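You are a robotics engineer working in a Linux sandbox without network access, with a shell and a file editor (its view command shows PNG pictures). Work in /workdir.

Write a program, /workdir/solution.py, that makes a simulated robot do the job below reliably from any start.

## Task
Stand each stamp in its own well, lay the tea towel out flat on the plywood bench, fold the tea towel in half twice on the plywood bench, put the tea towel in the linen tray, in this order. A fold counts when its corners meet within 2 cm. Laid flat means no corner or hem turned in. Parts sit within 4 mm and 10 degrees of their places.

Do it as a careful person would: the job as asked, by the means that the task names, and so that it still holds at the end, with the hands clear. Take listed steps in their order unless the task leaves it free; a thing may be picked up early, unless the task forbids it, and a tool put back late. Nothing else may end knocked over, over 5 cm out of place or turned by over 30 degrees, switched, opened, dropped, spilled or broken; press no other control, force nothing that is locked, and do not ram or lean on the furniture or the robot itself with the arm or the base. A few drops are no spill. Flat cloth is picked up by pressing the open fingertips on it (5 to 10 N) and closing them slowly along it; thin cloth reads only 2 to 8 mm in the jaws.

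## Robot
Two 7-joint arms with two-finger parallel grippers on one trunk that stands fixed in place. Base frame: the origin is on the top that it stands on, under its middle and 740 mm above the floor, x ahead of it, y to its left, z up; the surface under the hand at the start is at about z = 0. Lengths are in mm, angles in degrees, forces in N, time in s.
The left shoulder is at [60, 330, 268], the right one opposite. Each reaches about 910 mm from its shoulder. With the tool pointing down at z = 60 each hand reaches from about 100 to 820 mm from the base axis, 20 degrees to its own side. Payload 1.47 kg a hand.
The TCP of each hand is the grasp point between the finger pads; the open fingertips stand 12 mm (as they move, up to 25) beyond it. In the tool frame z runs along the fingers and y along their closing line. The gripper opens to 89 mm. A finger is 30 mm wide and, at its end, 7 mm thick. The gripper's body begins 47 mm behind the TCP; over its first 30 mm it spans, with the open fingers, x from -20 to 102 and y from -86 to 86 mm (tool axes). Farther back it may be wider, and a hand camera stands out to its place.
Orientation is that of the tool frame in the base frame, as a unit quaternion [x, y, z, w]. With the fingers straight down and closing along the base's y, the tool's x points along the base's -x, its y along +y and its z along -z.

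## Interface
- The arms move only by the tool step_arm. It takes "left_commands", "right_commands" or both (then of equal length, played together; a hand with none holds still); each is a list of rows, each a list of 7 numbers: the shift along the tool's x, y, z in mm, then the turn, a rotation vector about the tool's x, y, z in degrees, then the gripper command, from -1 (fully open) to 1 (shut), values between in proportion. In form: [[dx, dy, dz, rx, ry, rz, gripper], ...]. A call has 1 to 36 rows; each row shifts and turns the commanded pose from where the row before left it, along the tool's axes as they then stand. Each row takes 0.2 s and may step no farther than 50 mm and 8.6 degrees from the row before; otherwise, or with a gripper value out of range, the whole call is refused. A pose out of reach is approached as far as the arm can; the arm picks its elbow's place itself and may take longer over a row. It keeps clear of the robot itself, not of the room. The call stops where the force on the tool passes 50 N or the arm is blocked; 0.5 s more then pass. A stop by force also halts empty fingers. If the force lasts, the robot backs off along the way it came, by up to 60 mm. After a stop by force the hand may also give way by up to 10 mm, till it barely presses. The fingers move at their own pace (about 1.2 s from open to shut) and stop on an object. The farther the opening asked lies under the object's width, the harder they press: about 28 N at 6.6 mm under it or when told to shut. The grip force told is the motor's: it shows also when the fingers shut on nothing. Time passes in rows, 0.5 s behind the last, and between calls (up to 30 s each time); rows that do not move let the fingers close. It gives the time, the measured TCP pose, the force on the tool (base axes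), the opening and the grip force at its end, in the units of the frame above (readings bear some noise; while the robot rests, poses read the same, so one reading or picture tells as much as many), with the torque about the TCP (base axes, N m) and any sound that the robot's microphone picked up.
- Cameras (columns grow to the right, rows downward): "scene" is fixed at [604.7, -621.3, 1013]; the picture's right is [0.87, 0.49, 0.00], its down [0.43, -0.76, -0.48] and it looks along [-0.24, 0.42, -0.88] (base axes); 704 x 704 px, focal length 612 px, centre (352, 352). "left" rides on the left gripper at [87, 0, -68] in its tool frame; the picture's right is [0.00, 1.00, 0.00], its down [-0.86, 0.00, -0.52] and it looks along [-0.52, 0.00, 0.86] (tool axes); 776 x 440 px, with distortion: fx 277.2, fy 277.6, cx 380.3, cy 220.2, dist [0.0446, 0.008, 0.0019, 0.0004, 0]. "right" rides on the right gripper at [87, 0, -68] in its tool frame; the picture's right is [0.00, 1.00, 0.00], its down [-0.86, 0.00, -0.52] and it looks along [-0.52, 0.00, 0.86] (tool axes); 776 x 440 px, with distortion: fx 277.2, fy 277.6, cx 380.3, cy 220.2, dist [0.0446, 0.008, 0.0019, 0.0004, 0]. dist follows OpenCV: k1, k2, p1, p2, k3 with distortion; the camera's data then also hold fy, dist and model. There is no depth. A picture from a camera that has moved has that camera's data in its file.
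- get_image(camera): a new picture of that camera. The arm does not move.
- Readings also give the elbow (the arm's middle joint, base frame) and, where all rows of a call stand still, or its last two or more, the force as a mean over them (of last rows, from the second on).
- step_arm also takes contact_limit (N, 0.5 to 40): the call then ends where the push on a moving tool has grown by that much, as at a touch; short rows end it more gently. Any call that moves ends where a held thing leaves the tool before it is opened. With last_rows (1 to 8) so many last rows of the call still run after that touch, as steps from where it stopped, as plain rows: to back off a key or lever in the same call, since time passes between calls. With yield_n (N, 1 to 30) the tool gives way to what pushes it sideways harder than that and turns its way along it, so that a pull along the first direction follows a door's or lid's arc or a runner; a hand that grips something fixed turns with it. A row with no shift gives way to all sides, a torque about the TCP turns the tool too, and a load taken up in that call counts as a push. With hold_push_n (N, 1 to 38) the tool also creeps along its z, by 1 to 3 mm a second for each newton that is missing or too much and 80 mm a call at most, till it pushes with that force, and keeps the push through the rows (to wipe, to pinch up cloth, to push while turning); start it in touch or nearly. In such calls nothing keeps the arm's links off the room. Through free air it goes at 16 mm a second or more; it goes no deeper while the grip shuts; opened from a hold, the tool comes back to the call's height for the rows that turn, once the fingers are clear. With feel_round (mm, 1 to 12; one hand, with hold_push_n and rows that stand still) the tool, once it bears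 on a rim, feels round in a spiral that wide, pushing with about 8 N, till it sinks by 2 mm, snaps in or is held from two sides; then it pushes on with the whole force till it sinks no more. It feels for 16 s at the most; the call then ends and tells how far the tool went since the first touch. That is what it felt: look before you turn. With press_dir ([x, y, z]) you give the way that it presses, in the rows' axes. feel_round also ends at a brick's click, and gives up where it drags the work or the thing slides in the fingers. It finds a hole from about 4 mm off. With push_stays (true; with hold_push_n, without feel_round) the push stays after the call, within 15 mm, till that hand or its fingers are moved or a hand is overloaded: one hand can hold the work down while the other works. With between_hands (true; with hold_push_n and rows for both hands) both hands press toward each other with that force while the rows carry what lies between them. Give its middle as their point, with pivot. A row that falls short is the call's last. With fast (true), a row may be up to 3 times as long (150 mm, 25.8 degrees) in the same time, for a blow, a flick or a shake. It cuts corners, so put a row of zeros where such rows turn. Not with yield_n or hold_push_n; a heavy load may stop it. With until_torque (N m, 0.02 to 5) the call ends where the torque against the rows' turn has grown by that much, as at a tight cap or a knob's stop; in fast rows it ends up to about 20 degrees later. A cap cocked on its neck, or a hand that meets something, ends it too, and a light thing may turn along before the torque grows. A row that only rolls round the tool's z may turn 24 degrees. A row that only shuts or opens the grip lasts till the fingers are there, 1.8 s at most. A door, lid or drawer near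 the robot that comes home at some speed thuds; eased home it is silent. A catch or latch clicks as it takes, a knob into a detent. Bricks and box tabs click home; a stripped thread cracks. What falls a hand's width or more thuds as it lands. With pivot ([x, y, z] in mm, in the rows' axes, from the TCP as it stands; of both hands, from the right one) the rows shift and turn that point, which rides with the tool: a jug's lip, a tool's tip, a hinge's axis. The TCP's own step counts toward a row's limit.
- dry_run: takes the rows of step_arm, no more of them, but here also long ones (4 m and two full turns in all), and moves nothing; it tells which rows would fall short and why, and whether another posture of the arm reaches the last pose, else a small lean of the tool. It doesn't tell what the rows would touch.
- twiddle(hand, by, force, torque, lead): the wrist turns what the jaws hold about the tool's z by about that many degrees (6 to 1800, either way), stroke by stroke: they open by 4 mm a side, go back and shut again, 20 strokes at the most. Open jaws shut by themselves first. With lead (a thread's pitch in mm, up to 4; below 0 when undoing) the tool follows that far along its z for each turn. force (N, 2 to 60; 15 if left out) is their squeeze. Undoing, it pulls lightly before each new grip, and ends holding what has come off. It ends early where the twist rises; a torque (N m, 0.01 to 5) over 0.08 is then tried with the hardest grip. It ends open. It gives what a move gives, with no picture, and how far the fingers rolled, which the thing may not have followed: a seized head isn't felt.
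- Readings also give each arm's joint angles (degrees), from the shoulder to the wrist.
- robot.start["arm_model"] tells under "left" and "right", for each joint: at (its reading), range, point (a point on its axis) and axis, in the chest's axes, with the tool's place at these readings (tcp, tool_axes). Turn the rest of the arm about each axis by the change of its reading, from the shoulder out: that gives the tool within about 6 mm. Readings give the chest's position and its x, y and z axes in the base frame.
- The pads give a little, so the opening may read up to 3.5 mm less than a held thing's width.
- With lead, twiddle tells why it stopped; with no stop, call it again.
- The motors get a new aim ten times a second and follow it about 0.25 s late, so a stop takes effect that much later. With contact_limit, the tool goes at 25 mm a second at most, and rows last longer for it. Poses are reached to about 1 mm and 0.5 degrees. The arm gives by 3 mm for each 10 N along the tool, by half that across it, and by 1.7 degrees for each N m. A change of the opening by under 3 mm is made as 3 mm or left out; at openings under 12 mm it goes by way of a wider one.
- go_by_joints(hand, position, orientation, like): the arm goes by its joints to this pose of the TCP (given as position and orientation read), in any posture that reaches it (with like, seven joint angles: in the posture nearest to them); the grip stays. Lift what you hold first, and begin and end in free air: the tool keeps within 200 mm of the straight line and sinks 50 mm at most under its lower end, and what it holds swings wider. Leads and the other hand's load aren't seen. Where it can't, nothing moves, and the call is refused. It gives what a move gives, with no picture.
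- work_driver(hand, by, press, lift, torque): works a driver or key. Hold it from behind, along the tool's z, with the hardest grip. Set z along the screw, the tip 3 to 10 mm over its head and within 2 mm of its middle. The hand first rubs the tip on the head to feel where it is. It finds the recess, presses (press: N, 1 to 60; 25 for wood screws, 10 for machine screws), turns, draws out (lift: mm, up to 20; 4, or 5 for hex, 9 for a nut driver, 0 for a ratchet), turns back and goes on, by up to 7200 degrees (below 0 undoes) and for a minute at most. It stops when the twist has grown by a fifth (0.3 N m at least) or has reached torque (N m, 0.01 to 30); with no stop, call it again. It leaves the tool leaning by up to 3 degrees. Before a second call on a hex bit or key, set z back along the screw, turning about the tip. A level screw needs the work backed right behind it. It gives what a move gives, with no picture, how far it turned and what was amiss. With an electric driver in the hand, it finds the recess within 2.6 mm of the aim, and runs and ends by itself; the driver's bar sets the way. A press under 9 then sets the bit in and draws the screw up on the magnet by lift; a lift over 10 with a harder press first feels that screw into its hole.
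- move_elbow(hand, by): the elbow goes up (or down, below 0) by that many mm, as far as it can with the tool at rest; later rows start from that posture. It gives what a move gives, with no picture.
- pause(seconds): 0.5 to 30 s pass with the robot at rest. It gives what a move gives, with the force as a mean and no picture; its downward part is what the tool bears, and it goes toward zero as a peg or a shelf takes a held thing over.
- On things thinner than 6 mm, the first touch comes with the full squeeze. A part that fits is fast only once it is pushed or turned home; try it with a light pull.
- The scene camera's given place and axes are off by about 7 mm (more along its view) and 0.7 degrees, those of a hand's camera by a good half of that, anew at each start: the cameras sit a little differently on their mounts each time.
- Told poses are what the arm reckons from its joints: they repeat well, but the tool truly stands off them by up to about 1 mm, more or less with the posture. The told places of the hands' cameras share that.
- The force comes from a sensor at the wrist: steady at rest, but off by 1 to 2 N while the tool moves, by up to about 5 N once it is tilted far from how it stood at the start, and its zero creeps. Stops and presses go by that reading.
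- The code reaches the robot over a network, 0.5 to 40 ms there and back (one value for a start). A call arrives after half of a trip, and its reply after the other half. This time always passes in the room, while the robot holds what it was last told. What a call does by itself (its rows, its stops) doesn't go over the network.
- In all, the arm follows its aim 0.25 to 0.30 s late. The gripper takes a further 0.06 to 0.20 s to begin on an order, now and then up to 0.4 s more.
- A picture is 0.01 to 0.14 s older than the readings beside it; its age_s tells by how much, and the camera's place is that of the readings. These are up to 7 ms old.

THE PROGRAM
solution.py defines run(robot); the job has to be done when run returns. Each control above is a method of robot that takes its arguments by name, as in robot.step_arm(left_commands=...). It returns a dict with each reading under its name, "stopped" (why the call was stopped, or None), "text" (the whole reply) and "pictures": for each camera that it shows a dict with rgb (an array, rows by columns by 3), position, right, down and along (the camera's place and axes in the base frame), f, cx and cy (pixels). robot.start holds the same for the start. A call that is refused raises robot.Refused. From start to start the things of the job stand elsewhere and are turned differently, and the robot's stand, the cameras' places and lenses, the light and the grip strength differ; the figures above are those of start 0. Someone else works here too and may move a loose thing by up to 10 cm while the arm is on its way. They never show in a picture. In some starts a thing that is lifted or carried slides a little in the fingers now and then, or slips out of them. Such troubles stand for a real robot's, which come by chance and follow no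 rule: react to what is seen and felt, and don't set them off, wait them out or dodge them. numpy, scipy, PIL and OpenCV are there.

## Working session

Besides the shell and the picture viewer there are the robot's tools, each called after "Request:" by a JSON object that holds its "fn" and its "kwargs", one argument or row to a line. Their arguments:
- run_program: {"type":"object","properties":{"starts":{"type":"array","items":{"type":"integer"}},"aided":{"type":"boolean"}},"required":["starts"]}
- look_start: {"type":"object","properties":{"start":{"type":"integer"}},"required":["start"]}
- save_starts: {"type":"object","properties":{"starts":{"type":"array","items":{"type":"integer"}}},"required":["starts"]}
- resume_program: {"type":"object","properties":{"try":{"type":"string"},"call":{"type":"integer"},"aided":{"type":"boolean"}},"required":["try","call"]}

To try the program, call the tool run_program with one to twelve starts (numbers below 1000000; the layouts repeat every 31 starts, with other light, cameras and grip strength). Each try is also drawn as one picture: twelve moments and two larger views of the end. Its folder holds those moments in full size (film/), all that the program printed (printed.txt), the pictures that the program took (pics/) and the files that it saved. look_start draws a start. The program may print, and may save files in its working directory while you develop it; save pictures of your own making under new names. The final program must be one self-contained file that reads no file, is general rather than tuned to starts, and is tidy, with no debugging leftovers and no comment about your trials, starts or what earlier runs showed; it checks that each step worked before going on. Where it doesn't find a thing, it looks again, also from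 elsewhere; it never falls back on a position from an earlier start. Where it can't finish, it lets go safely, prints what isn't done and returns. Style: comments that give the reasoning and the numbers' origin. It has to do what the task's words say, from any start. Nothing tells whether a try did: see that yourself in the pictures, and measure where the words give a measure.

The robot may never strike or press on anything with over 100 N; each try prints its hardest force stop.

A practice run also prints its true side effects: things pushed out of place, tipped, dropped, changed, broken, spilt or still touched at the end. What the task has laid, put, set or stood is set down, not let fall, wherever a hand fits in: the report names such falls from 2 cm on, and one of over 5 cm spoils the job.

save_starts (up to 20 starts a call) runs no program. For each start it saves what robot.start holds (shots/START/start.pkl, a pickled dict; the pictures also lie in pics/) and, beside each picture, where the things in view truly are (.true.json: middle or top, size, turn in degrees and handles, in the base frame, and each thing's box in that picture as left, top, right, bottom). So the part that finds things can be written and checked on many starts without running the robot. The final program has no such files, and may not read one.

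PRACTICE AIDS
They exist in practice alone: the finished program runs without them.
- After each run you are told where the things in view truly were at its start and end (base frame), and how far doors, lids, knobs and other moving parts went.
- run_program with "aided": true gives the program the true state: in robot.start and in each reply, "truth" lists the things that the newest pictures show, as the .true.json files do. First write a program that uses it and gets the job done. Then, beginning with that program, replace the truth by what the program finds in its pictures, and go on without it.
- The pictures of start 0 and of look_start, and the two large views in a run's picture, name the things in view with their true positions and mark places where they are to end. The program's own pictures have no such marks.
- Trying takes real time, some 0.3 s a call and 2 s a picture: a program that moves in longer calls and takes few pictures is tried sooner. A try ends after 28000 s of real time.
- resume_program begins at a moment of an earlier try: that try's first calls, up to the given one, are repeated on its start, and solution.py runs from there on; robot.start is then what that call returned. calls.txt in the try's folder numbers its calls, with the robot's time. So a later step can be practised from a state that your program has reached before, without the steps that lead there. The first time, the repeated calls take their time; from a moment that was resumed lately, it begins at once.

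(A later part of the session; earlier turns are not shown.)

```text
truly, at the end (base frame, mm): round stamp middle [511.0, 290.0, 35.0], turned -172.0 degrees; square stamp middle [475.0, 225.0, 35.0], turned -134.0 degrees; triangle stamp middle [611.0, 285.0, 35.0], turned 0.0 degrees; hexagon stamp middle [581.0, 165.0, 35.0], turned 90.0 degrees; oblong stamp middle [576.0, 424.0, 9.0], turned 109.0 degrees; oval stamp middle [492.0, 144.0, 35.0], turned 2.0 degrees; diamond stamp middle [581.0, 225.0, 35.0], turned 90.0 degrees; pentagon stamp middle [504.0, 429.0, 11.0], turned -5.0 degrees; tea towel middle [416.0, 48.0, 11.0], its own corners [[302.0, 112.0, 26.0], [326.0, 102.0, 55.0], [307.0, 91.0, 1.0], [306.0, 81.0, 6.0]], 22% lying open; plywood bench top [236.0, -90.0, 0.0], turned 90.0 degrees; linen tray top [440.0, -360.0, 4.0], turned 86.0 degrees; stamp holder middle [392.0, 245.0, 18.0], turned 89.0 degrees; stamp board middle [456.0, 255.0, 5.0], turned 90.0 degrees; linen tray middle [440.0, -360.0, 13.0], turned 86.0 degrees
flat? inf 6 False 0.41 [-66,-98,-360,-348] 74.2
EXP tug [36,28] [21,128] 1 [0 4 2 0 0 0 1] 2 1
flat? inf 14 False 0.6 [-64,-82,-336,-354] 97.5
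EXP tucked [23,-11] [0,15] true [32,-15]
flat? inf 28 False 0.76 [-334,-46,-56,-254] 141.4
EXP hang slant 17.4
flat? 62.7 35 True 0.99 [17,-418,-416,14] 215.3
flat? 5.4 35 False 1.0 [-22,-458,-458,-24] 242.8
EXP slant 22.8 true 26.6 [438,435,307,304] [[-5,-2],[-2,-1],[1,0],[0,2]] 242.8
EXP slant -1.7 true 0.3 [434,433,313,306] [[-5,-2],[-3,-1],[1,-1],[-1,2]] 269.6
EXP hang slant 3.0
EXP apex 10 [[-16,155],[-29,-155]] true [[-1,-1],[1,2]]
   over [-32,-6] 5
EXP lay [0,2] better [0,-1] 329.1
EXP apex 10 [[-9,154],[-36,-154]] true [[-1,-1],[1,1]]
   over [-27,-7] 5
EXP lay [0,-1] better [-2,-1] 336.8
EXP F1 left [-5,4,5] right [8,2,6]
EXP F1seen [333,222] fold [6,-3] true-est [[7,0],[0,3]] [-3,-7,5] [-4,8,6]
EXP apex 6 [[-286,106],[-283,-111]] true [[3,0],[2,-7]]
   over [[26,13],[26,13]] slid 1.0
EXP lay [0,2] better [-12,2] 434.2
EXP apex 6 [[-289,105],[-281,-111]] true [[4,1],[3,-6]]
   over [[14,13],[14,13]] slid -1.0
EXP lay [-12,2] better [-24,2] 442.3
EXP apex 6 [[-290,105],[-279,-111]] true [[3,0],[2,-7]]
   over [[1,11],[1,11]] slid 1.7
EXP lay [-24,2] better [-26,1] 450.3
EXP F2 D [-1,7,-5] A [-59,24,19] B [-93,10,12] MAX 93
TROUBLE 2 the tea towel doesn't lie folded 467.3
flat? inf None False 0.27 [-232,-198,-290,-290] 483.4
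EXP tug [157,-27] [-6,130] 4 [0 0 0 0 1 0 0] 0 0
flat? inf 4 False 0.25 [-236,-214,-292,-296] 510.3
EXP tug [114,9] [-48,121] 4 [0 0 0 0 1 0 0] 0 0
flat? inf None False 0.25 [-264,-252,-314,-316] 536.5
EXP tug [98,16] [-64,113] 4 [0 0 0 0 1 0 0] 0 0
flat? inf None False 0.22 [-354,-330,-348,-350] 562.4
TROUBLE 0 too little of the tea towel's print shows 562.4
flat? inf None False 0.22 [-354,-330,-348,-350] 578.2
TROUBLE 0 the tea towel couldn't be laid flat 578.2
Not done: the tea towel couldn't be laid flat

start 67: the program ran to its end; ended at 569 s after 261 calls; force stops 0; side effects: none; picture: runs/040_start67/film.png
truly, at the start (base frame, mm): round stamp middle [561.0, 356.0, 35.0], turned 11.0 degrees; square stamp middle [461.0, 275.0, 35.0], turned 90.0 degrees; triangle stamp middle [439.0, 337.0, 35.0], turned -145.0 degrees; hexagon stamp middle [531.0, 215.0, 35.0], turned 90.0 degrees; oblong stamp middle [443.0, 382.0, 35.0], turned -92.0 degrees; oval stamp middle [483.0, 209.0, 35.0], turned -147.0 degrees; diamond stamp middle [531.0, 275.0, 35.0], turned 90.0 degrees; pentagon stamp middle [413.0, 486.0, 11.0], turned 14.0 degrees; tea towel middle [413.0, -81.0, 12.0], its own corners [[562.0, -60.0, 1.0], [517.0, 16.0, 30.0], [260.0, -38.0, 1.0], [300.0, -143.0, 1.0]], 42% lying open; plywood bench top [186.0, -40.0, 0.0], turned 90.0 degrees; linen tray top [386.0, -414.0, 4.0], turned 78.0 degrees; stamp holder middle [336.0, 305.0, 18.0], turned 90.0 degrees; stamp board middle [406.0, 305.0, 5.0], turned 90.0 degrees
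truly, at the end (base frame, mm): round stamp middle [561.0, 356.0, 35.0], turned 11.0 degrees; square stamp middle [461.0, 275.0, 35.0], turned 90.0 degrees; triangle stamp middle [439.0, 337.0, 35.0], turned -145.0 degrees; hexagon stamp middle [531.0, 215.0, 35.0], turned 90.0 degrees; oblong stamp middle [443.0, 382.0, 35.0], turned -92.0 degrees; oval stamp middle [483.0, 209.0, 35.0], turned -147.0 degrees; diamond stamp middle [531.0, 275.0, 35.0], turned 90.0 degrees; pentagon stamp middle [413.0, 486.0, 11.0], turned 14.0 degrees; tea towel middle [396.0, -401.0, 14.0], its own corners [[511.0, -348.0, 7.0], [504.0, -352.0, 5.0], [503.0, -352.0, 10.0], [509.0, -338.0, 8.0]], 26% lying open; plywood bench top [186.0, -40.0, 0.0], turned 90.0 degrees; linen tray top [386.0, -414.0, 4.0], turned 78.0 degrees; stamp holder middle [336.0, 305.0, 18.0], turned 90.0 degrees; stamp board middle [406.0, 305.0, 5.0], turned 90.0 degrees; linen tray middle [386.0, -414.0, 13.0], turned 78.0 degrees
flat? inf 6 False 0.42 [-42,-88,-344,-304] 55.0
EXP tug [29,33] [-13,129] 1 [0 3 1 0 0 0 1] 2 0
flat? inf 18 False 0.61 [-40,-88,-364,-306] 80.7
EXP tucked [38,-5] [0,21] true [48,-3]
flat? inf 19 False 0.74 [-308,-60,-42,-232] 134.7
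EXP hang slant 21.9
flat? 31.7 35 True 1.0 [22,-416,-422,16] 208.7
flat? 6.4 35 False 1.0 [-16,-454,-462,-24] 237.1
EXP slant 26.5 true 24.9 [438,438,308,305] [[-3,0],[-2,1],[1,0],[0,4]] 237.1
EXP slant -4.8 true -5.8 [428,434,312,306] [[-2,0],[-3,1],[1,2],[0,5]] 267.8
EXP hang slant 6.7
EXP apex 10 [[-19,145],[-22,-164]] true [[-1,1],[-1,3]]
   over [-12,-28] 5
EXP lay [0,2] better [1,4] 325.9
EXP F1 left [6,0,3] right [-2,-2,1]
EXP F1seen [327,220] fold [-1,2] true-est [[2,1],[-2,-2]] [0,7,4] [2,-2,1]
EXP apex 6 [[-297,114],[-273,-103]] true [[5,5],[7,-2]]
   over [[-7,18],[-6,18]] slid 15.0
EXP lay [0,2] better [10,0] 427.4
EXP apex 6 [[-314,112],[-254,-98]] true [[4,5],[9,-2]]
   over [[8,16],[9,17]] slid 15.0
EXP lay [10,0] better [8,0] 436.0
EXP F2 D [-4,-7,-3] A [12,-7,-1] B [-3,-8,4] MAX 16
EXP F2seen [220,171] [9, 15, 14, 6, 8, 16] true-est [[2,5],[-7,4],[-6,5],[-1,19]] 6
EXP T D [-6,-5,-2] A [-4,9,1] B [-7,-6,3] MAX 15
EXP in tray 6 [-32.1 -30.4 -25.1 -28.9]
Done.

start 80: the program ran to its end; ended at 587 s after 275 calls; force stops 0; side effects: none; picture: runs/040_start80/film.png
truly, at the start (base frame, mm): round stamp middle [497.0, 478.0, 35.0], turned -24.0 degrees; square stamp middle [417.0, 257.0, 35.0], turned -81.0 degrees; triangle stamp middle [476.0, 385.0, 35.0], turned 90.0 degrees; hexagon stamp middle [497.0, 199.0, 26.0], turned 132.0 degrees; oblong stamp middle [406.0, 374.0, 35.0], turned 170.0 degrees; oval stamp middle [397.0, 210.0, 26.0], turned 91.0 degrees; diamond stamp middle [476.0, 287.0, 35.0], turned -119.0 degrees; pentagon stamp middle [409.0, 447.0, 35.0], turned 90.0 degrees; tea towel middle [305.0, -7.0, 13.0], its own corners [[455.0, -4.0, 1.0], [418.0, 79.0, 29.0], [155.0, 42.0, 1.0], [188.0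, -67.0, 1.0]], 40% lying open; plywood bench top [136.0, 10.0, 0.0], turned 90.0 degrees; linen tray top [315.0, -377.0, 4.0], turned 101.0 degrees; stamp holder middle [286.0, 355.0, 18.0], turned 90.0 degrees; stamp board middle [356.0, 355.0, 5.0], turned 90.0 degrees
truly, at the end (base frame, mm): round stamp middle [497.0, 478.0, 35.0], turned -24.0 degrees; square stamp middle [417.0, 257.0, 35.0], turned -81.0 degrees; triangle stamp middle [476.0, 385.0, 35.0], turned 90.0 degrees; hexagon stamp middle [497.0, 199.0, 26.0], turned 132.0 degrees; oblong stamp middle [406.0, 374.0, 35.0], turned 170.0 degrees; oval stamp middle [397.0, 210.0, 26.0], turned 91.0 degrees; diamond stamp middle [476.0, 287.0, 35.0], turned -119.0 degrees; pentagon stamp middle [409.0, 447.0, 35.0], turned 90.0 degrees; tea towel middle [438.0, -73.0, 5.0], its own corners [[538.0, -14.0, 1.0], [525.0, -46.0, 7.0], [580.0, -111.0, -8.0], [547.0, -131.0, 7.0]], 31% lying open; plywood bench top [136.0, 10.0, 0.0], turned 90.0 degrees; linen tray top [315.0, -377.0, 4.0], turned 101.0 degrees; stamp board middle [356.0, 355.0, 5.0], turned 90.0 degrees; stamp holder middle [286.0, 355.0, 18.0], turned 90.0 degrees; linen tray middle [315.0, -377.0, 13.0], turned 101.0 degrees
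flat? inf 8 False 0.4 [-98,-136,-398,-366] 62.0
EXP tucked [106,5] [8,31] true [60,6]
flat? inf 25 False 0.73 [-276,-44,-64,-218] 105.1
EXP hang slant 36.5
flat? 31.6 35 True 1.0 [23,-416,-414,12] 180.2
flat? 8.2 35 False 0.99 [-16,-454,-444,-24] 214.1
EXP slant 31.2 true 27.0 [439,421,310,306] [[0,0],[1,2],[7,-2],[1,3]] 214.1
EXP slant 3.1 true -0.1 [428,430,312,306] [[0,-2],[-1,1],[6,-1],[1,3]] 242.6
EXP hang slant 12.7
EXP apex 10 [[-23,172],[-29,-137]] true [[-2,0],[2,2]]
   over [-38,5] 5
EXP lay [0,2] better [-2,-4] 302.9
EXP apex 10 [[-8,172],[-43,-136]] true [[-3,1],[3,2]]
   over [-34,-2] 5
EXP lay [-2,-4] better [-3,-3] 311.8
EXP F1 left [-5,-2,4] right [7,-1,0]
EXP F1seen [330,219] fold [6,-2] true-est [[5,-2],[-1,-2]] [2,-4,4] [0,8,0]
EXP apex 6 [[-282,101],[-292,-114]] true [[-3,-2],[1,-8]]
   over [[15,-3],[17,-3]] slid -7.9
EXP lay [0,2] better [-12,5] 409.7
EXP apex 6 [[-275,103],[-310,-110]] true [[-2,-2],[0,-7]]
   over [[8,1],[7,1]] slid -3.5
EXP lay [-12,5] better [-21,5] 418.0
EXP apex 6 [[-273,102],[-319,-109]] true [[-4,-1],[-1,-7]]
   over [[2,2],[0,2]] slid -6.5
EXP lay [-21,5] better [-26,5] 426.4
EXP apex 6 [[-265,101],[-325,-107]] true [[-4,0],[-2,-7]]
   over [[-3,2],[-4,2]] slid -7.5
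EXP lay [-26,5] better [-26,5] 434.9
EXP F2 D [3,5,-3] A [21,1,-3] B [-84,-6,5] MAX 105
TROUBLE 2 the tea towel doesn't lie folded 489.4
flat? inf 4 False 0.27 [-26,-52,-24,-30] 507.2
EXP tug [-66,-135] [26,-127] 5 [0 0 1 0 0 1 0] 1 0
flat? inf 5 True 0.27 [16,8,16,10] 534.0
EXP tug [-212,10] [-140,109] 1 [0 1 0 0 0 0 0] 0 0
flat? inf 7 False 0.32 [-132,-148,-94,-98] 557.4
EXP tug [-62,30] [120,-49] 1 [0 1 1 2 0 0 0] 0 0
flat? inf 6 True 0.31 [-16,-28,28,-6] 583.1
TROUBLE 0 the tea towel couldn't be laid flat 583.1
Not done: the tea towel couldn't be laid flat

start 111: the program ran to its end; ended at 583 s after 272 calls; force stops 0; side effects: none; picture: runs/040_start111/film.png
truly, at the start (base frame, mm): round stamp middle [497.0, 478.0, 35.0], turned -24.0 degrees; square stamp middle [417.0, 257.0, 35.0], turned -81.0 degrees; triangle stamp middle [476.0, 385.0, 35.0], turned 90.0 degrees; hexagon stamp middle [497.0, 199.0, 26.0], turned 132.0 degrees; oblong stamp middle [406.0, 374.0, 35.0], turned 170.0 degrees; oval stamp middle [397.0, 210.0, 26.0], turned 91.0 degrees; diamond stamp middle [476.0, 287.0, 35.0], turned -119.0 degrees; pentagon stamp middle [409.0, 447.0, 35.0], turned 90.0 degrees; tea towel middle [305.0, -7.0, 13.0], its own corners [[455.0, -4.0, 1.0], [418.0, 79.0, 29.0], [155.0, 42.0, 1.0], [188.0, -67.0, 1.0]], 40% lying open; linen tray top [315.0, -377.0, 4.0], turned 101.0 degrees; stamp holder middle [286.0, 355.0, 18.0], turned 90.0 degrees; stamp board middle [356.0, 355.0, 5.0], turned 90.0 degrees
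truly, at the end (base frame, mm): round stamp middle [497.0, 478.0, 35.0], turned -24.0 degrees; square stamp middle [417.0, 257.0, 35.0], turned -81.0 degrees; triangle stamp middle [476.0, 385.0, 35.0], turned 90.0 degrees; hexagon stamp middle [497.0, 199.0, 26.0], turned 132.0 degrees; oblong stamp middle [406.0, 374.0, 35.0], turned 170.0 degrees; oval stamp middle [397.0, 210.0, 26.0], turned 91.0 degrees; diamond stamp middle [476.0, 287.0, 35.0], turned -119.0 degrees; pentagon stamp middle [409.0, 447.0, 35.0], turned 90.0 degrees; tea towel middle [306.0, -362.0, 10.0], its own corners [[389.0, -263.0, 8.0], [391.0, -283.0, 13.0], [380.0, -269.0, 7.0], [383.0, -275.0, 8.0]], 27% lying open; plywood bench top [136.0, 10.0, 0.0], turned 90.0 degrees; linen tray top [314.0, -376.0, 4.0], turned 101.0 degrees; stamp board middle [356.0, 355.0, 5.0], turned 90.0 degrees; stamp holder middle [286.0, 355.0, 18.0], turned 90.0 degrees; linen tray middle [314.0, -376.0, 13.0], turned 101.0 degrees
flat? inf 8 False 0.4 [-100,-137,-400,-367] 57.4
EXP tucked [111,5] [8,31] true [59,4]
flat? inf 25 False 0.71 [-271,-58,-69,-218] 104.5
EXP hang slant 26.3
flat? 68.4 35 True 1.0 [23,-412,-413,17] 180.1
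flat? 6.1 35 False 1.0 [-20,-456,-458,-25] 207.6
EXP slant 24.2 true 24.1 [437,433,310,304] [[-1,-2],[-2,-1],[3,-1],[0,2]] 207.6
EXP slant -3.7 true -4.4 [426,433,313,305] [[-2,-3],[-3,-1],[3,-3],[-1,3]] 235.7
EXP hang slant 3.4
EXP apex 10 [[-11,149],[-26,-161]] true [[-4,-3],[-1,3]]
   over [-31,-8] 5
EXP lay [0,2] better [0,-1] 295.4
EXP apex 10 [[-7,149],[-31,-161]] true [[-4,-3],[0,1]]
   over [-27,-11] 5
EXP lay [0,-1] better [0,-1] 303.2
EXP F1 left [-1,-1,2] right [3,-7,1]
EXP F1seen [331,218] fold [4,-1] true-est [[4,-3],[-4,-1]] [2,-1,2] [5,5,0]
EXP apex 6 [[-282,98],[-288,-118]] true [[-2,-5],[0,-6]]
   over [[-5,2],[-7,2]] slid -4.8
EXP lay [0,2] better [0,4] 398.5
EXP F2 D [4,2,-2] A [12,12,1] B [-6,5,7] MAX 20
EXP F2seen [226,161] [21, 4, 16, 14, 13, 11] true-est [[7,18],[-3,0],[-4,11],[-6,8]] 5
EXP T D [-2,6,-1] A [8,11,0] B [7,-8,5] MAX 19
EXP in tray 6 [-25.4 -37.5 -23.5 -22.1]
Done.

start 84: the program ran to its end; ended at 603 s after 279 calls; force stops 1, the hardest at 50 N; side effects: linen tray was pushed out of place; picture: runs/040_start84/film.png
truly, at the start (base frame, mm): round stamp middle [581.0, 445.0, 35.0], turned 90.0 degrees; square stamp middle [516.0, 307.0, 35.0], turned -120.0 degrees; triangle stamp middle [576.0, 385.0, 35.0], turned 90.0 degrees; hexagon stamp middle [581.0, 265.0, 35.0], turned 90.0 degrees; oblong stamp middle [484.0, 420.0, 35.0], turned 46.0 degrees; oval stamp middle [545.0, 204.0, 11.0], turned -47.0 degrees; diamond stamp middle [589.0, 200.0, 26.0], turned -133.0 degrees; pentagon stamp middle [508.0, 543.0, 11.0], turned 2.0 degrees; tea towel middle [377.0, -24.0, 10.0], its own corners [[529.0, -21.0, 1.0], [486.0, 59.0, 30.0], [228.0, 20.0, 1.0], [261.0, -89.0, 1.0]], 42% lying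 open; plywood bench top [236.0, 10.0, 0.0], turned 90.0 degrees; linen tray top [410.0, -373.0, 4.0], turned 80.0 degrees; stamp holder middle [386.0, 355.0, 18.0], turned 90.0 degrees; stamp board middle [456.0, 355.0, 5.0], turned 90.0 degrees
truly, at the end (base frame, mm): round stamp middle [581.0, 445.0, 35.0], turned 90.0 degrees; square stamp middle [516.0, 307.0, 35.0], turned -120.0 degrees; triangle stamp middle [576.0, 385.0, 35.0], turned 90.0 degrees; hexagon stamp middle [581.0, 265.0, 35.0], turned 90.0 degrees; oblong stamp middle [484.0, 420.0, 35.0], turned 46.0 degrees; oval stamp middle [545.0, 204.0, 11.0], turned -47.0 degrees; diamond stamp middle [589.0, 200.0, 26.0], turned -133.0 degrees; pentagon stamp middle [508.0, 543.0, 11.0], turned 2.0 degrees; tea towel middle [438.0, -161.0, 20.0], its own corners [[441.0, -63.0, 2.0], [486.0, -143.0, 21.0], [574.0, -138.0, 8.0], [547.0, -112.0, 1.0]], 23% lying open; plywood bench top [236.0, 10.0, 0.0], turned 90.0 degrees; linen tray top [491.0, -296.0, 5.0], turned 112.0 degrees; stamp holder middle [386.0, 355.0, 18.0], turned 90.0 degrees; stamp board middle [456.0, 355.0, 5.0], turned 90.0 degrees; linen tray middle [491.0, -296.0, 14.0], turned 112.0 degrees
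flat? inf 9 False 0.42 [-125,-168,-426,-393] 57.9
EXP tucked [105,6] [8,32] true [61,3]
flat? inf 25 False 0.75 [-294,-42,-50,-231] 103.0
EXP hang slant 34.2
flat? 63.4 35 True 1.0 [23,-410,-426,9] 177.5
flat? 7.0 35 False 1.0 [-14,-453,-469,-35] 207.1
EXP slant 23.4 true 25.3 [439,434,308,305] [[-5,-4],[-1,-1],[1,-3],[-1,1]] 207.1
EXP slant -6.2 true -2.2 [429,433,313,305] [[-5,-3],[-2,-2],[-1,-2],[0,-1]] 234.0
EXP met 678.0 stopped in row 8 (right hand): the force on the tool changed by as much as was asked; the commanded pose now lies on the row's line, as far along as the tool got [[ 678.2  106.4]
 [ 678.2 -192.3]] -20.189132686194245
EXP hang slant 8.4
EXP apex 10 [[-16,160],[-20,-149]] true [[-1,-1],[-1,1]]
   over [-28,-3] 5
EXP lay [0,2] better [-3,-1] 301.6
EXP apex 10 [[-13,159],[-23,-149]] true [[-1,-2],[-1,1]]
   over [-26,-6] 5
EXP lay [-3,-1] better [-5,-1] 310.8
EXP F1 left [-5,0,9] right [2,-3,3]
EXP F1seen [330,219] fold [5,0] true-est [[3,-5],[-1,-2]] [1,-5,8] [2,4,2]
EXP apex 6 [[-281,100],[-287,-116]] true [[-4,-4],[-2,-9]]
   over [[24,0],[23,0]] slid -5.7
EXP lay [0,2] better [-12,4] 411.2
EXP apex 6 [[-278,100],[-295,-116]] true [[-4,-3],[-2,-9]]
   over [[12,3],[10,3]] slid -5.5
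EXP lay [-12,4] better [-24,5] 419.6
EXP apex 6 [[-274,100],[-298,-115]] true [[-5,-4],[-3,-9]]
   over [[0,4],[-1,4]] slid -4.8
EXP lay [-24,5] better [-26,5] 428.1
EXP F2 D [2,6,-8] A [-68,7,2] B [-86,-1,-1] MAX 87
TROUBLE 2 the tea towel doesn't lie folded 447.5
flat? inf None False 0.25 [-206,-189,-275,-274] 463.3
TROUBLE 0 too little of the tea towel's print shows 463.3
flat? inf 4 False 0.25 [-206,-189,-275,-274] 479.4
EXP tug [138,-164] [2,-130] 5 [0 0 0 0 0 1 0] 0 0
flat? inf None False 0.26 [-137,-127,-198,-200] 508.1
EXP tug [-28,-108] [-127,-26] 4 [0 0 0 0 0 0 0] 0 1
flat? inf 6 False 0.26 [-280,-280,-209,-207] 536.3
EXP tug [-118,-224] [27,-127] 2 [0 0 1 2 0 0 0] 0 0
flat? inf 4 False 0.23 [-298,-288,-220,-218] 564.6
EXP tug [52,-73] [45,-122] 6 [0 0 0 0 0 0 2] 0 0
flat? inf None False 0.23 [-213,-168,-80,-107] 598.4
TROUBLE 0 the tea towel couldn't be laid flat 598.4
Not done: the tea towel couldn't be laid flat

start 115: the program ran to its end; ended at 581 s after 268 calls; force stops 0; side effects: none; picture: runs/040_start115/film.png
truly, at the start (base frame, mm): round stamp middle [581.0, 445.0, 35.0], turned 90.0 degrees; square stamp middle [516.0, 307.0, 35.0], turned -120.0 degrees; triangle stamp middle [576.0, 385.0, 35.0], turned 90.0 degrees; hexagon stamp middle [581.0, 265.0, 35.0], turned 90.0 degrees; oblong stamp middle [484.0, 420.0, 35.0], turned 46.0 degrees; oval stamp middle [545.0, 204.0, 11.0], turned -47.0 degrees; diamond stamp middle [589.0, 200.0, 26.0], turned -133.0 degrees; pentagon stamp middle [508.0, 543.0, 11.0], turned 2.0 degrees; tea towel middle [377.0, -24.0, 10.0], its own corners [[529.0, -21.0, 1.0], [486.0, 59.0, 30.0], [228.0, 20.0, 1.0], [261.0, -89.0, 1.0]], 42% lying open; plywood bench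 top [236.0, 10.0, 0.0], turned 90.0 degrees; linen tray top [410.0, -373.0, 4.0], turned 80.0 degrees; stamp holder middle [386.0, 355.0, 18.0], turned 90.0 degrees; stamp board middle [456.0, 355.0, 5.0], turned 90.0 degrees
truly, at the end (base frame, mm): round stamp middle [581.0, 445.0, 35.0], turned 90.0 degrees; square stamp middle [516.0, 307.0, 35.0], turned -120.0 degrees; triangle stamp middle [576.0, 385.0, 35.0], turned 90.0 degrees; hexagon stamp middle [581.0, 265.0, 35.0], turned 90.0 degrees; oblong stamp middle [484.0, 420.0, 35.0], turned 46.0 degrees; oval stamp middle [545.0, 204.0, 11.0], turned -47.0 degrees; diamond stamp middle [589.0, 200.0, 26.0], turned -133.0 degrees; pentagon stamp middle [508.0, 543.0, 11.0], turned 2.0 degrees; tea towel middle [424.0, -350.0, 10.0], its own corners [[533.0, -284.0, 28.0], [532.0, -300.0, 15.0], [531.0, -285.0, 5.0], [523.0, -288.0, 10.0]], 26% lying open; plywood bench top [236.0, 10.0, 0.0], turned 90.0 degrees; linen tray top [414.0, -369.0, 4.0], turned 81.0 degrees; stamp holder middle [386.0, 355.0, 18.0], turned 90.0 degrees; stamp board middle [456.0, 355.0, 5.0], turned 90.0 degrees; linen tray middle [414.0, -369.0, 13.0], turned 81.0 degrees
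flat? inf 9 False 0.42 [-122,-165,-423,-390] 58.6
EXP tucked [105,4] [8,30] true [64,5]
flat? inf 26 False 0.73 [-287,-36,-54,-215] 105.0
EXP met 675.0 stopped in row 8 (left hand): the force on the tool changed by as much as was asked; the commanded pose now lies on the row's line, as far along as the tool got [[ 673.7  116.9]
 [ 673.8 -181.2]] -7.8434111890712686
EXP hang slant 25.3
flat? 68.2 35 True 1.0 [28,-408,-423,14] 184.2
flat? 5.2 35 False 1.0 [-16,-455,-469,-33] 216.5
EXP slant 22.1 true 24.5 [439,436,309,308] [[0,2],[2,1],[1,1],[2,2]] 216.5
EXP slant -0.8 true -2.8 [431,434,312,309] [[-1,0],[1,3],[3,0],[0,1]] 243.0
EXP met 675.0 stopped in row 8 (left hand): the force on the tool changed by as much as was asked; the commanded pose now lies on the row's line, as far along as the tool got [[ 676.   117.5]
 [ 675.4 -186.6]] -10.843134880921554
EXP hang slant 8.4
EXP apex 10 [[-12,162],[-22,-149]] true [[-1,0],[3,2]]
   over [-30,2] 5
EXP lay [0,2] better [-4,-2] 310.2
EXP apex 10 [[-3,161],[-30,-148]] true [[-1,0],[3,2]]
   over [-27,-2] 5
EXP lay [-4,-2] better [-8,-2] 318.9
EXP apex 10 [[2,161],[-36,-148]] true [[-1,0],[3,1]]
   over [-31,-2] 5
EXP lay [-8,-2] better [-10,-3] 328.6
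EXP F1 left [-7,-1,2] right [0,-4,2]
EXP F1seen [332,219] fold [6,1] true-est [[4,-3],[-2,2]] [2,-7,2] [3,1,2]
EXP met 675.0 stopped in row 8 (left hand): the force on the tool changed by as much as was asked; the commanded pose now lies on the row's line, as far along as the tool got [[ 674.    66.5]
 [ 674.6 -134.6]] -8.133031614036604
EXP apex 6 [[-282,104],[-286,-112]] true [[-3,-3],[1,-9]]
   over [[-10,4],[-12,3]] slid -1.7
EXP lay [0,2] better [6,3] 432.1
EXP apex 6 [[-281,104],[-286,-113]] true [[-4,-3],[0,-9]]
   over [[-5,5],[-7,4]] slid -1.0
EXP lay [6,3] better [8,3] 440.2
EXP F2 D [4,6,-2] A [20,7,-2] B [-6,9,8] MAX 27
EXP F2seen [220,168] [27, 7, 20, 14, 15, 13] true-est [[8,26],[3,1],[3,11],[-4,9]] 5
EXP met 675.0 stopped in row 8 (right hand): the force on the tool changed by as much as was asked; the commanded pose now lies on the row's line, as far along as the tool got [[675.7  41.7]
 [675.2 -97.1]] -10.179072141220262
EXP T D [7,4,-5] A [9,6,18] B [11,-10,5] MAX 23
EXP in tray 6 [-30.6 -23.9 -13.  -30.2]
Done.

start 88: the program ran to its end; ended at 549 s after 254 calls; force stops 0; side effects: none; picture: runs/040_start88/film.png
truly, at the start (base frame, mm): round stamp middle [558.0, 509.0, 13.0], turned 35.0 degrees; square stamp middle [424.0, 255.0, 35.0], turned -14.0 degrees; triangle stamp middle [552.0, 355.0, 35.0], turned 91.0 degrees; hexagon stamp middle [531.0, 215.0, 35.0], turned 90.0 degrees; oblong stamp middle [431.0, 322.0, 35.0], turned 4.0 degrees; oval stamp middle [451.0, 208.0, 35.0], turned 92.0 degrees; diamond stamp middle [544.0, 151.0, 26.0], turned -143.0 degrees; pentagon stamp middle [452.0, 379.0, 35.0], turned -146.0 degrees; tea towel middle [377.0, -91.0, 10.0], its own corners [[528.0, -85.0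, 1.0], [484.0, -12.0, 29.0], [226.0, -45.0, 1.0], [260.0, -155.0, 1.0]], 42% lying open; plywood bench top [186.0, -40.0, 0.0], turned 90.0 degrees; linen tray top [357.0, -434.0, 4.0], turned 97.0 degrees; stamp board middle [406.0, 305.0, 5.0], turned 90.0 degrees; stamp holder middle [336.0, 305.0, 18.0], turned 90.0 degrees
truly, at the end (base frame, mm): round stamp middle [558.0, 509.0, 13.0], turned 35.0 degrees; square stamp middle [424.0, 255.0, 35.0], turned -14.0 degrees; triangle stamp middle [552.0, 355.0, 35.0], turned 91.0 degrees; hexagon stamp middle [531.0, 215.0, 35.0], turned 90.0 degrees; oblong stamp middle [431.0, 322.0, 35.0], turned 4.0 degrees; oval stamp middle [451.0, 208.0, 35.0], turned 92.0 degrees; diamond stamp middle [544.0, 151.0, 26.0], turned -143.0 degrees; pentagon stamp middle [452.0, 379.0, 35.0], turned -146.0 degrees; tea towel middle [361.0, -426.0, 9.0], its own corners [[448.0, -332.0, 6.0], [446.0, -350.0, 11.0], [460.0, -350.0, 5.0], [460.0, -355.0, 7.0]], 28% lying open; plywood bench top [186.0, -40.0, 0.0], turned 90.0 degrees; linen tray top [357.0, -434.0, 4.0], turned 97.0 degrees; stamp holder middle [336.0, 305.0, 18.0], turned 90.0 degrees; stamp board middle [406.0, 305.0, 5.0], turned 90.0 degrees; linen tray middle [357.0, -434.0, 13.0], turned 97.0 degrees
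flat? inf 8 False 0.42 [-76,-120,-378,-344] 57.8
EXP tucked [106,5] [8,31] true [65,3]
flat? inf 25 False 0.74 [-282,-42,-70,-232] 104.9
EXP hang slant 23.4
flat? 64.5 35 True 1.0 [24,-414,-416,16] 183.8
flat? 5.9 35 False 1.0 [-18,-454,-460,-24] 219.2
EXP slant 20.7 true 25.0 [437,435,309,304] [[-3,-3],[-1,-2],[0,-2],[1,2]] 219.2
EXP slant 1.4 true 0.5 [431,434,313,305] [[0,-3],[-1,0],[1,-2],[-2,2]] 248.8
EXP hang slant 8.8
EXP apex 10 [[-24,168],[-26,-142]] true [[-1,-2],[1,1]]
   over [-34,-1] 5
EXP lay [0,2] better [-1,-2] 308.7
EXP apex 10 [[-14,167],[-34,-142]] true [[-2,-2],[2,1]]
   over [-28,-4] 5
EXP lay [-1,-2] better [-4,-2] 316.6
EXP F1 left [0,0,3] right [7,-2,2]
EXP F1seen [336,218] fold [2,-2] true-est [[5,0],[-2,-3]] [-1,-1,3] [-1,8,0]
EXP apex 6 [[-282,98],[-290,-117]] true [[-1,-1],[2,-3]]
   over [[-6,4],[-7,4]] slid -6.5
EXP lay [0,2] better [1,4] 414.6
EXP F2 D [3,1,-3] A [24,-6,1] B [7,-15,4] MAX 24
EXP F2seen [226,167] [18, 4, 25, 18, 22, 17] true-est [[7,15],[-6,2],[8,-7],[6,-10]] 5
EXP T D [1,5,-2] A [-9,24,-1] B [-13,7,4] MAX 25
EXP in tray 6 [-22.4 -33.1 -27.5 -25.2]
Done.

start 119: the program ran to its end; ended at 536 s after 242 calls; force stops 0; side effects: none; picture: runs/040_start119/film.png
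truly, at the start (base frame, mm): round stamp middle [558.0, 509.0, 13.0], turned 35.0 degrees; square stamp middle [424.0, 255.0, 35.0], turned -14.0 degrees; triangle stamp middle [552.0, 355.0, 35.0], turned 91.0 degrees; hexagon stamp middle [531.0, 215.0, 35.0], turned 90.0 degrees; oblong stamp middle [431.0, 322.0, 35.0], turned 4.0 degrees; oval stamp middle [451.0, 208.0, 35.0], turned 92.0 degrees; diamond stamp middle [544.0, 151.0, 26.0], turned -143.0 degrees; pentagon stamp middle [452.0, 379.0, 35.0], turned -146.0 degrees; tea towel middle [377.0, -91.0, 10.0], its own corners [[528.0, -85.0, 1.0], [484.0, -12.0, 29.0], [226.0, -45.0, 1.0], [260.0, -155.0, 1.0]], 42% lying open; plywood bench top [186.0, -40.0, 0.0], turned 90.0 degrees; linen tray top [357.0, -434.0, 4.0], turned 97.0 degrees; stamp board middle [406.0, 305.0, 5.0], turned 90.0 degrees; stamp holder middle [336.0, 305.0, 18.0], turned 90.0 degrees
truly, at the end (base frame, mm): round stamp middle [558.0, 509.0, 13.0], turned 35.0 degrees; square stamp middle [424.0, 255.0, 35.0], turned -14.0 degrees; triangle stamp middle [552.0, 355.0, 35.0], turned 91.0 degrees; hexagon stamp middle [531.0, 215.0, 35.0], turned 90.0 degrees; oblong stamp middle [431.0, 322.0, 35.0], turned 4.0 degrees; oval stamp middle [451.0, 208.0, 35.0], turned 92.0 degrees; diamond stamp middle [544.0, 151.0, 26.0], turned -143.0 degrees; pentagon stamp middle [452.0, 379.0, 35.0], turned -146.0 degrees; tea towel middle [351.0, -422.0, 10.0], its own corners [[441.0, -330.0, 12.0], [442.0, -345.0, 11.0], [449.0, -341.0, 5.0], [444.0, -342.0, 7.0]], 27% lying open; plywood bench top [186.0, -40.0, 0.0], turned 90.0 degrees; linen tray top [357.0, -434.0, 4.0], turned 97.0 degrees; stamp holder middle [336.0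, 305.0, 18.0], turned 90.0 degrees; stamp board middle [406.0, 305.0, 5.0], turned 90.0 degrees; linen tray middle [357.0, -434.0, 13.0], turned 97.0 degrees
flat? inf 9 False 0.42 [-78,-122,-380,-346] 58.3
EXP tucked [105,5] [8,31] true [65,5]
flat? inf 24 False 0.72 [-277,-38,-67,-208] 103.1
EXP hang slant 19.2
flat? 71.8 35 True 1.0 [26,-412,-418,19] 177.6
flat? 5.7 35 False 1.0 [-20,-458,-465,-26] 206.8
EXP slant 20.7 true 21.8 [438,439,310,307] [[-1,-2],[-4,-1],[0,0],[0,2]] 206.8
EXP slant -6.5 true -4.5 [428,437,314,306] [[-2,-1],[-3,0],[-2,1],[-2,3]] 234.4
EXP hang slant 4.4
EXP apex 10 [[-12,150],[-25,-160]] true [[0,-2],[-2,1]]
   over [-31,-4] 5
EXP lay [0,2] better [-1,-2] 295.5
EXP apex 10 [[-8,149],[-29,-160]] true [[1,-1],[-2,1]]
   over [-26,-7] 5
EXP lay [-1,-2] better [-3,-1] 303.2
EXP F1 left [-3,-3,6] right [2,-6,3]
EXP F1seen [325,219] fold [3,-1] true-est [[3,0],[-5,-2]] [3,-3,6] [4,3,1]
EXP apex 6 [[-277,100],[-289,-116]] true [[-5,-2],[-2,-4]]
   over [[-3,0],[-6,0]] slid -8.0
EXP lay [0,2] better [-2,5] 401.1
EXP F2 D [2,3,-2] A [16,3,1] B [3,-2,5] MAX 16
EXP F2seen [223,163] [17, 4, 17, 8, 13, 5] true-est [[7,14],[-1,-1],[3,1],[1,-2]] 6
EXP T D [5,0,-2] A [-2,12,5] B [-2,-3,4] MAX 15
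EXP in tray 4 [-27.7 -38.7 -19.6 -18.4]
Done.

start 98: the program ran to its end; ended at 623 s after 283 calls; force stops 0; side effects: printed towel is still touched; picture: runs/040_start98/film.png
truly, at the start (base frame, mm): round stamp middle [561.0, 356.0, 35.0], turned 11.0 degrees; square stamp middle [461.0, 275.0, 35.0], turned 90.0 degrees; triangle stamp middle [439.0, 337.0, 35.0], turned -145.0 degrees; hexagon stamp middle [531.0, 215.0, 35.0], turned 90.0 degrees; oblong stamp middle [443.0, 382.0, 35.0], turned -92.0 degrees; oval stamp middle [483.0, 209.0, 35.0], turned -147.0 degrees; diamond stamp middle [531.0, 275.0, 35.0], turned 90.0 degrees; pentagon stamp middle [413.0, 486.0, 11.0], turned 14.0 degrees; tea towel middle [413.0, -81.0, 12.0], its own corners [[562.0, -60.0, 1.0], [517.0, 16.0, 30.0], [260.0, -38.0, 1.0], [300.0, -143.0, 1.0]], 42% lying open; plywood bench top [186.0, -40.0, 0.0], turned 90.0 degrees; linen tray top [386.0, -414.0, 4.0], turned 78.0 degrees; stamp board middle [406.0, 305.0, 5.0], turned 90.0 degrees; stamp holder middle [336.0, 305.0, 18.0], turned 90.0 degrees
truly, at the end (base frame, mm): square stamp middle [461.0, 275.0, 35.0], turned 90.0 degrees; triangle stamp middle [439.0, 337.0, 35.0], turned -145.0 degrees; hexagon stamp middle [531.0, 215.0, 35.0], turned 90.0 degrees; oblong stamp middle [443.0, 382.0, 35.0], turned -92.0 degrees; oval stamp middle [483.0, 209.0, 35.0], turned -147.0 degrees; diamond stamp middle [531.0, 275.0, 35.0], turned 90.0 degrees; tea towel middle [519.0, -42.0, 5.0], its own corners [[630.0, 22.0, 23.0], [623.0, 35.0, 30.0], [608.0, 34.0, 25.0], [611.0, 33.0, 5.0]], 27% lying open; plywood bench top [186.0, -40.0, 0.0], turned 90.0 degrees; linen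 tray top [386.0, -414.0, 4.0], turned 78.0 degrees; stamp board middle [406.0, 305.0, 5.0], turned 90.0 degrees; brown carton back bottom flap middle [375.0, 25.0, -257.0], turned to 0.0 degrees (shut 90.0, open 0.0); brown carton left bottom flap middle [371.0, -155.0, -260.0], turned to 0.0 degrees (shut 90.0, open 0.0); brown carton front bottom flap middle [375.0, -125.0, -266.0], turned to 0.0 degrees (shut 90.0, open 0.0); brown carton right bottom flap middle [371.0, 55.0, -264.0], turned to -0.0 degrees (shut 90.0, open 0.0); linen tray middle [386.0, -414.0, 13.0], turned 78.0 degrees; stamp holder middle [336.0, 305.0, 18.0], turned 90.0 degrees
truly, parts that move: brown carton back bottom flap turns from 90 (shut) to 0 (open) degrees: 0 at the start, 0 to 0 on the way, 0 at the end; brown carton left bottom flap turns from 90 (shut) to 0 (open) degrees: 0 at the start, 0 to 0 on the way, 0 at the end; brown carton front bottom flap turns from 90 (shut) to 0 (open) degrees: 0 at the start, 0 to 0 on the way, 0 at the end; brown carton right bottom flap turns from 90 (shut) to 0 (open) degrees: -0 at the start, -0 to -0 on the way, -0 at the end
flat? inf None True 0.42 [-42,-88,-344,-304] 58.6
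EXP tug [28,34] [-13,129] 1 [0 3 1 0 0 0 0] 2 0
flat? inf 14 False 0.59 [-42,-108,-368,-308] 86.7
EXP tucked [29,-7] [0,19] true [41,-22]
flat? inf 27 False 0.75 [-330,-46,-60,-240] 133.0
EXP hang slant 24.6
flat? inf 30 True 0.92 [17,-364,-346,14] 209.9
flat? inf 30 False 0.92 [-20,-404,-384,-24] 241.8
EXP hang slant 16.4
flat? 74.1 35 True 0.98 [-420,18,31,-402] 315.9
flat? 5.3 35 False 1.0 [-478,-40,-22,-462] 350.3
EXP slant 22.3 true 18.1 [438,439,307,307] [[0,-1],[0,2],[2,1],[7,2]] 350.3
EXP slant -0.1 true -4.7 [434,431,308,310] [[-1,0],[0,2],[1,1],[6,1]] 377.2
EXP hang slant 4.0
EXP apex 10 [[-21,150],[-16,-160]] true [[1,0],[-2,1]]
   over [-10,-24] 5
EXP lay [0,2] better [-2,4] 437.5
EXP F1 left [2,0,1] right [-2,2,3]
EXP F1seen [328,219] fold [-2,-2] true-est [[3,-2],[1,-1]] [-1,2,1] [-2,-2,2]
EXP apex 6 [[-286,98],[-278,-116]] true [[4,0],[4,-2]]
   over False slid 1.0
EXP lay [0,2] better [0,2] 533.0
EXP F2 D [-1,-2,-2] A [6,13,0] B [-10,13,12] MAX 22
EXP F2seen [231,168] [20, 3, 23, 14, 20, 17] true-est [[-1,-3],[1,13],[-13,9],[-16,8]] 6
TIMEOUT
```

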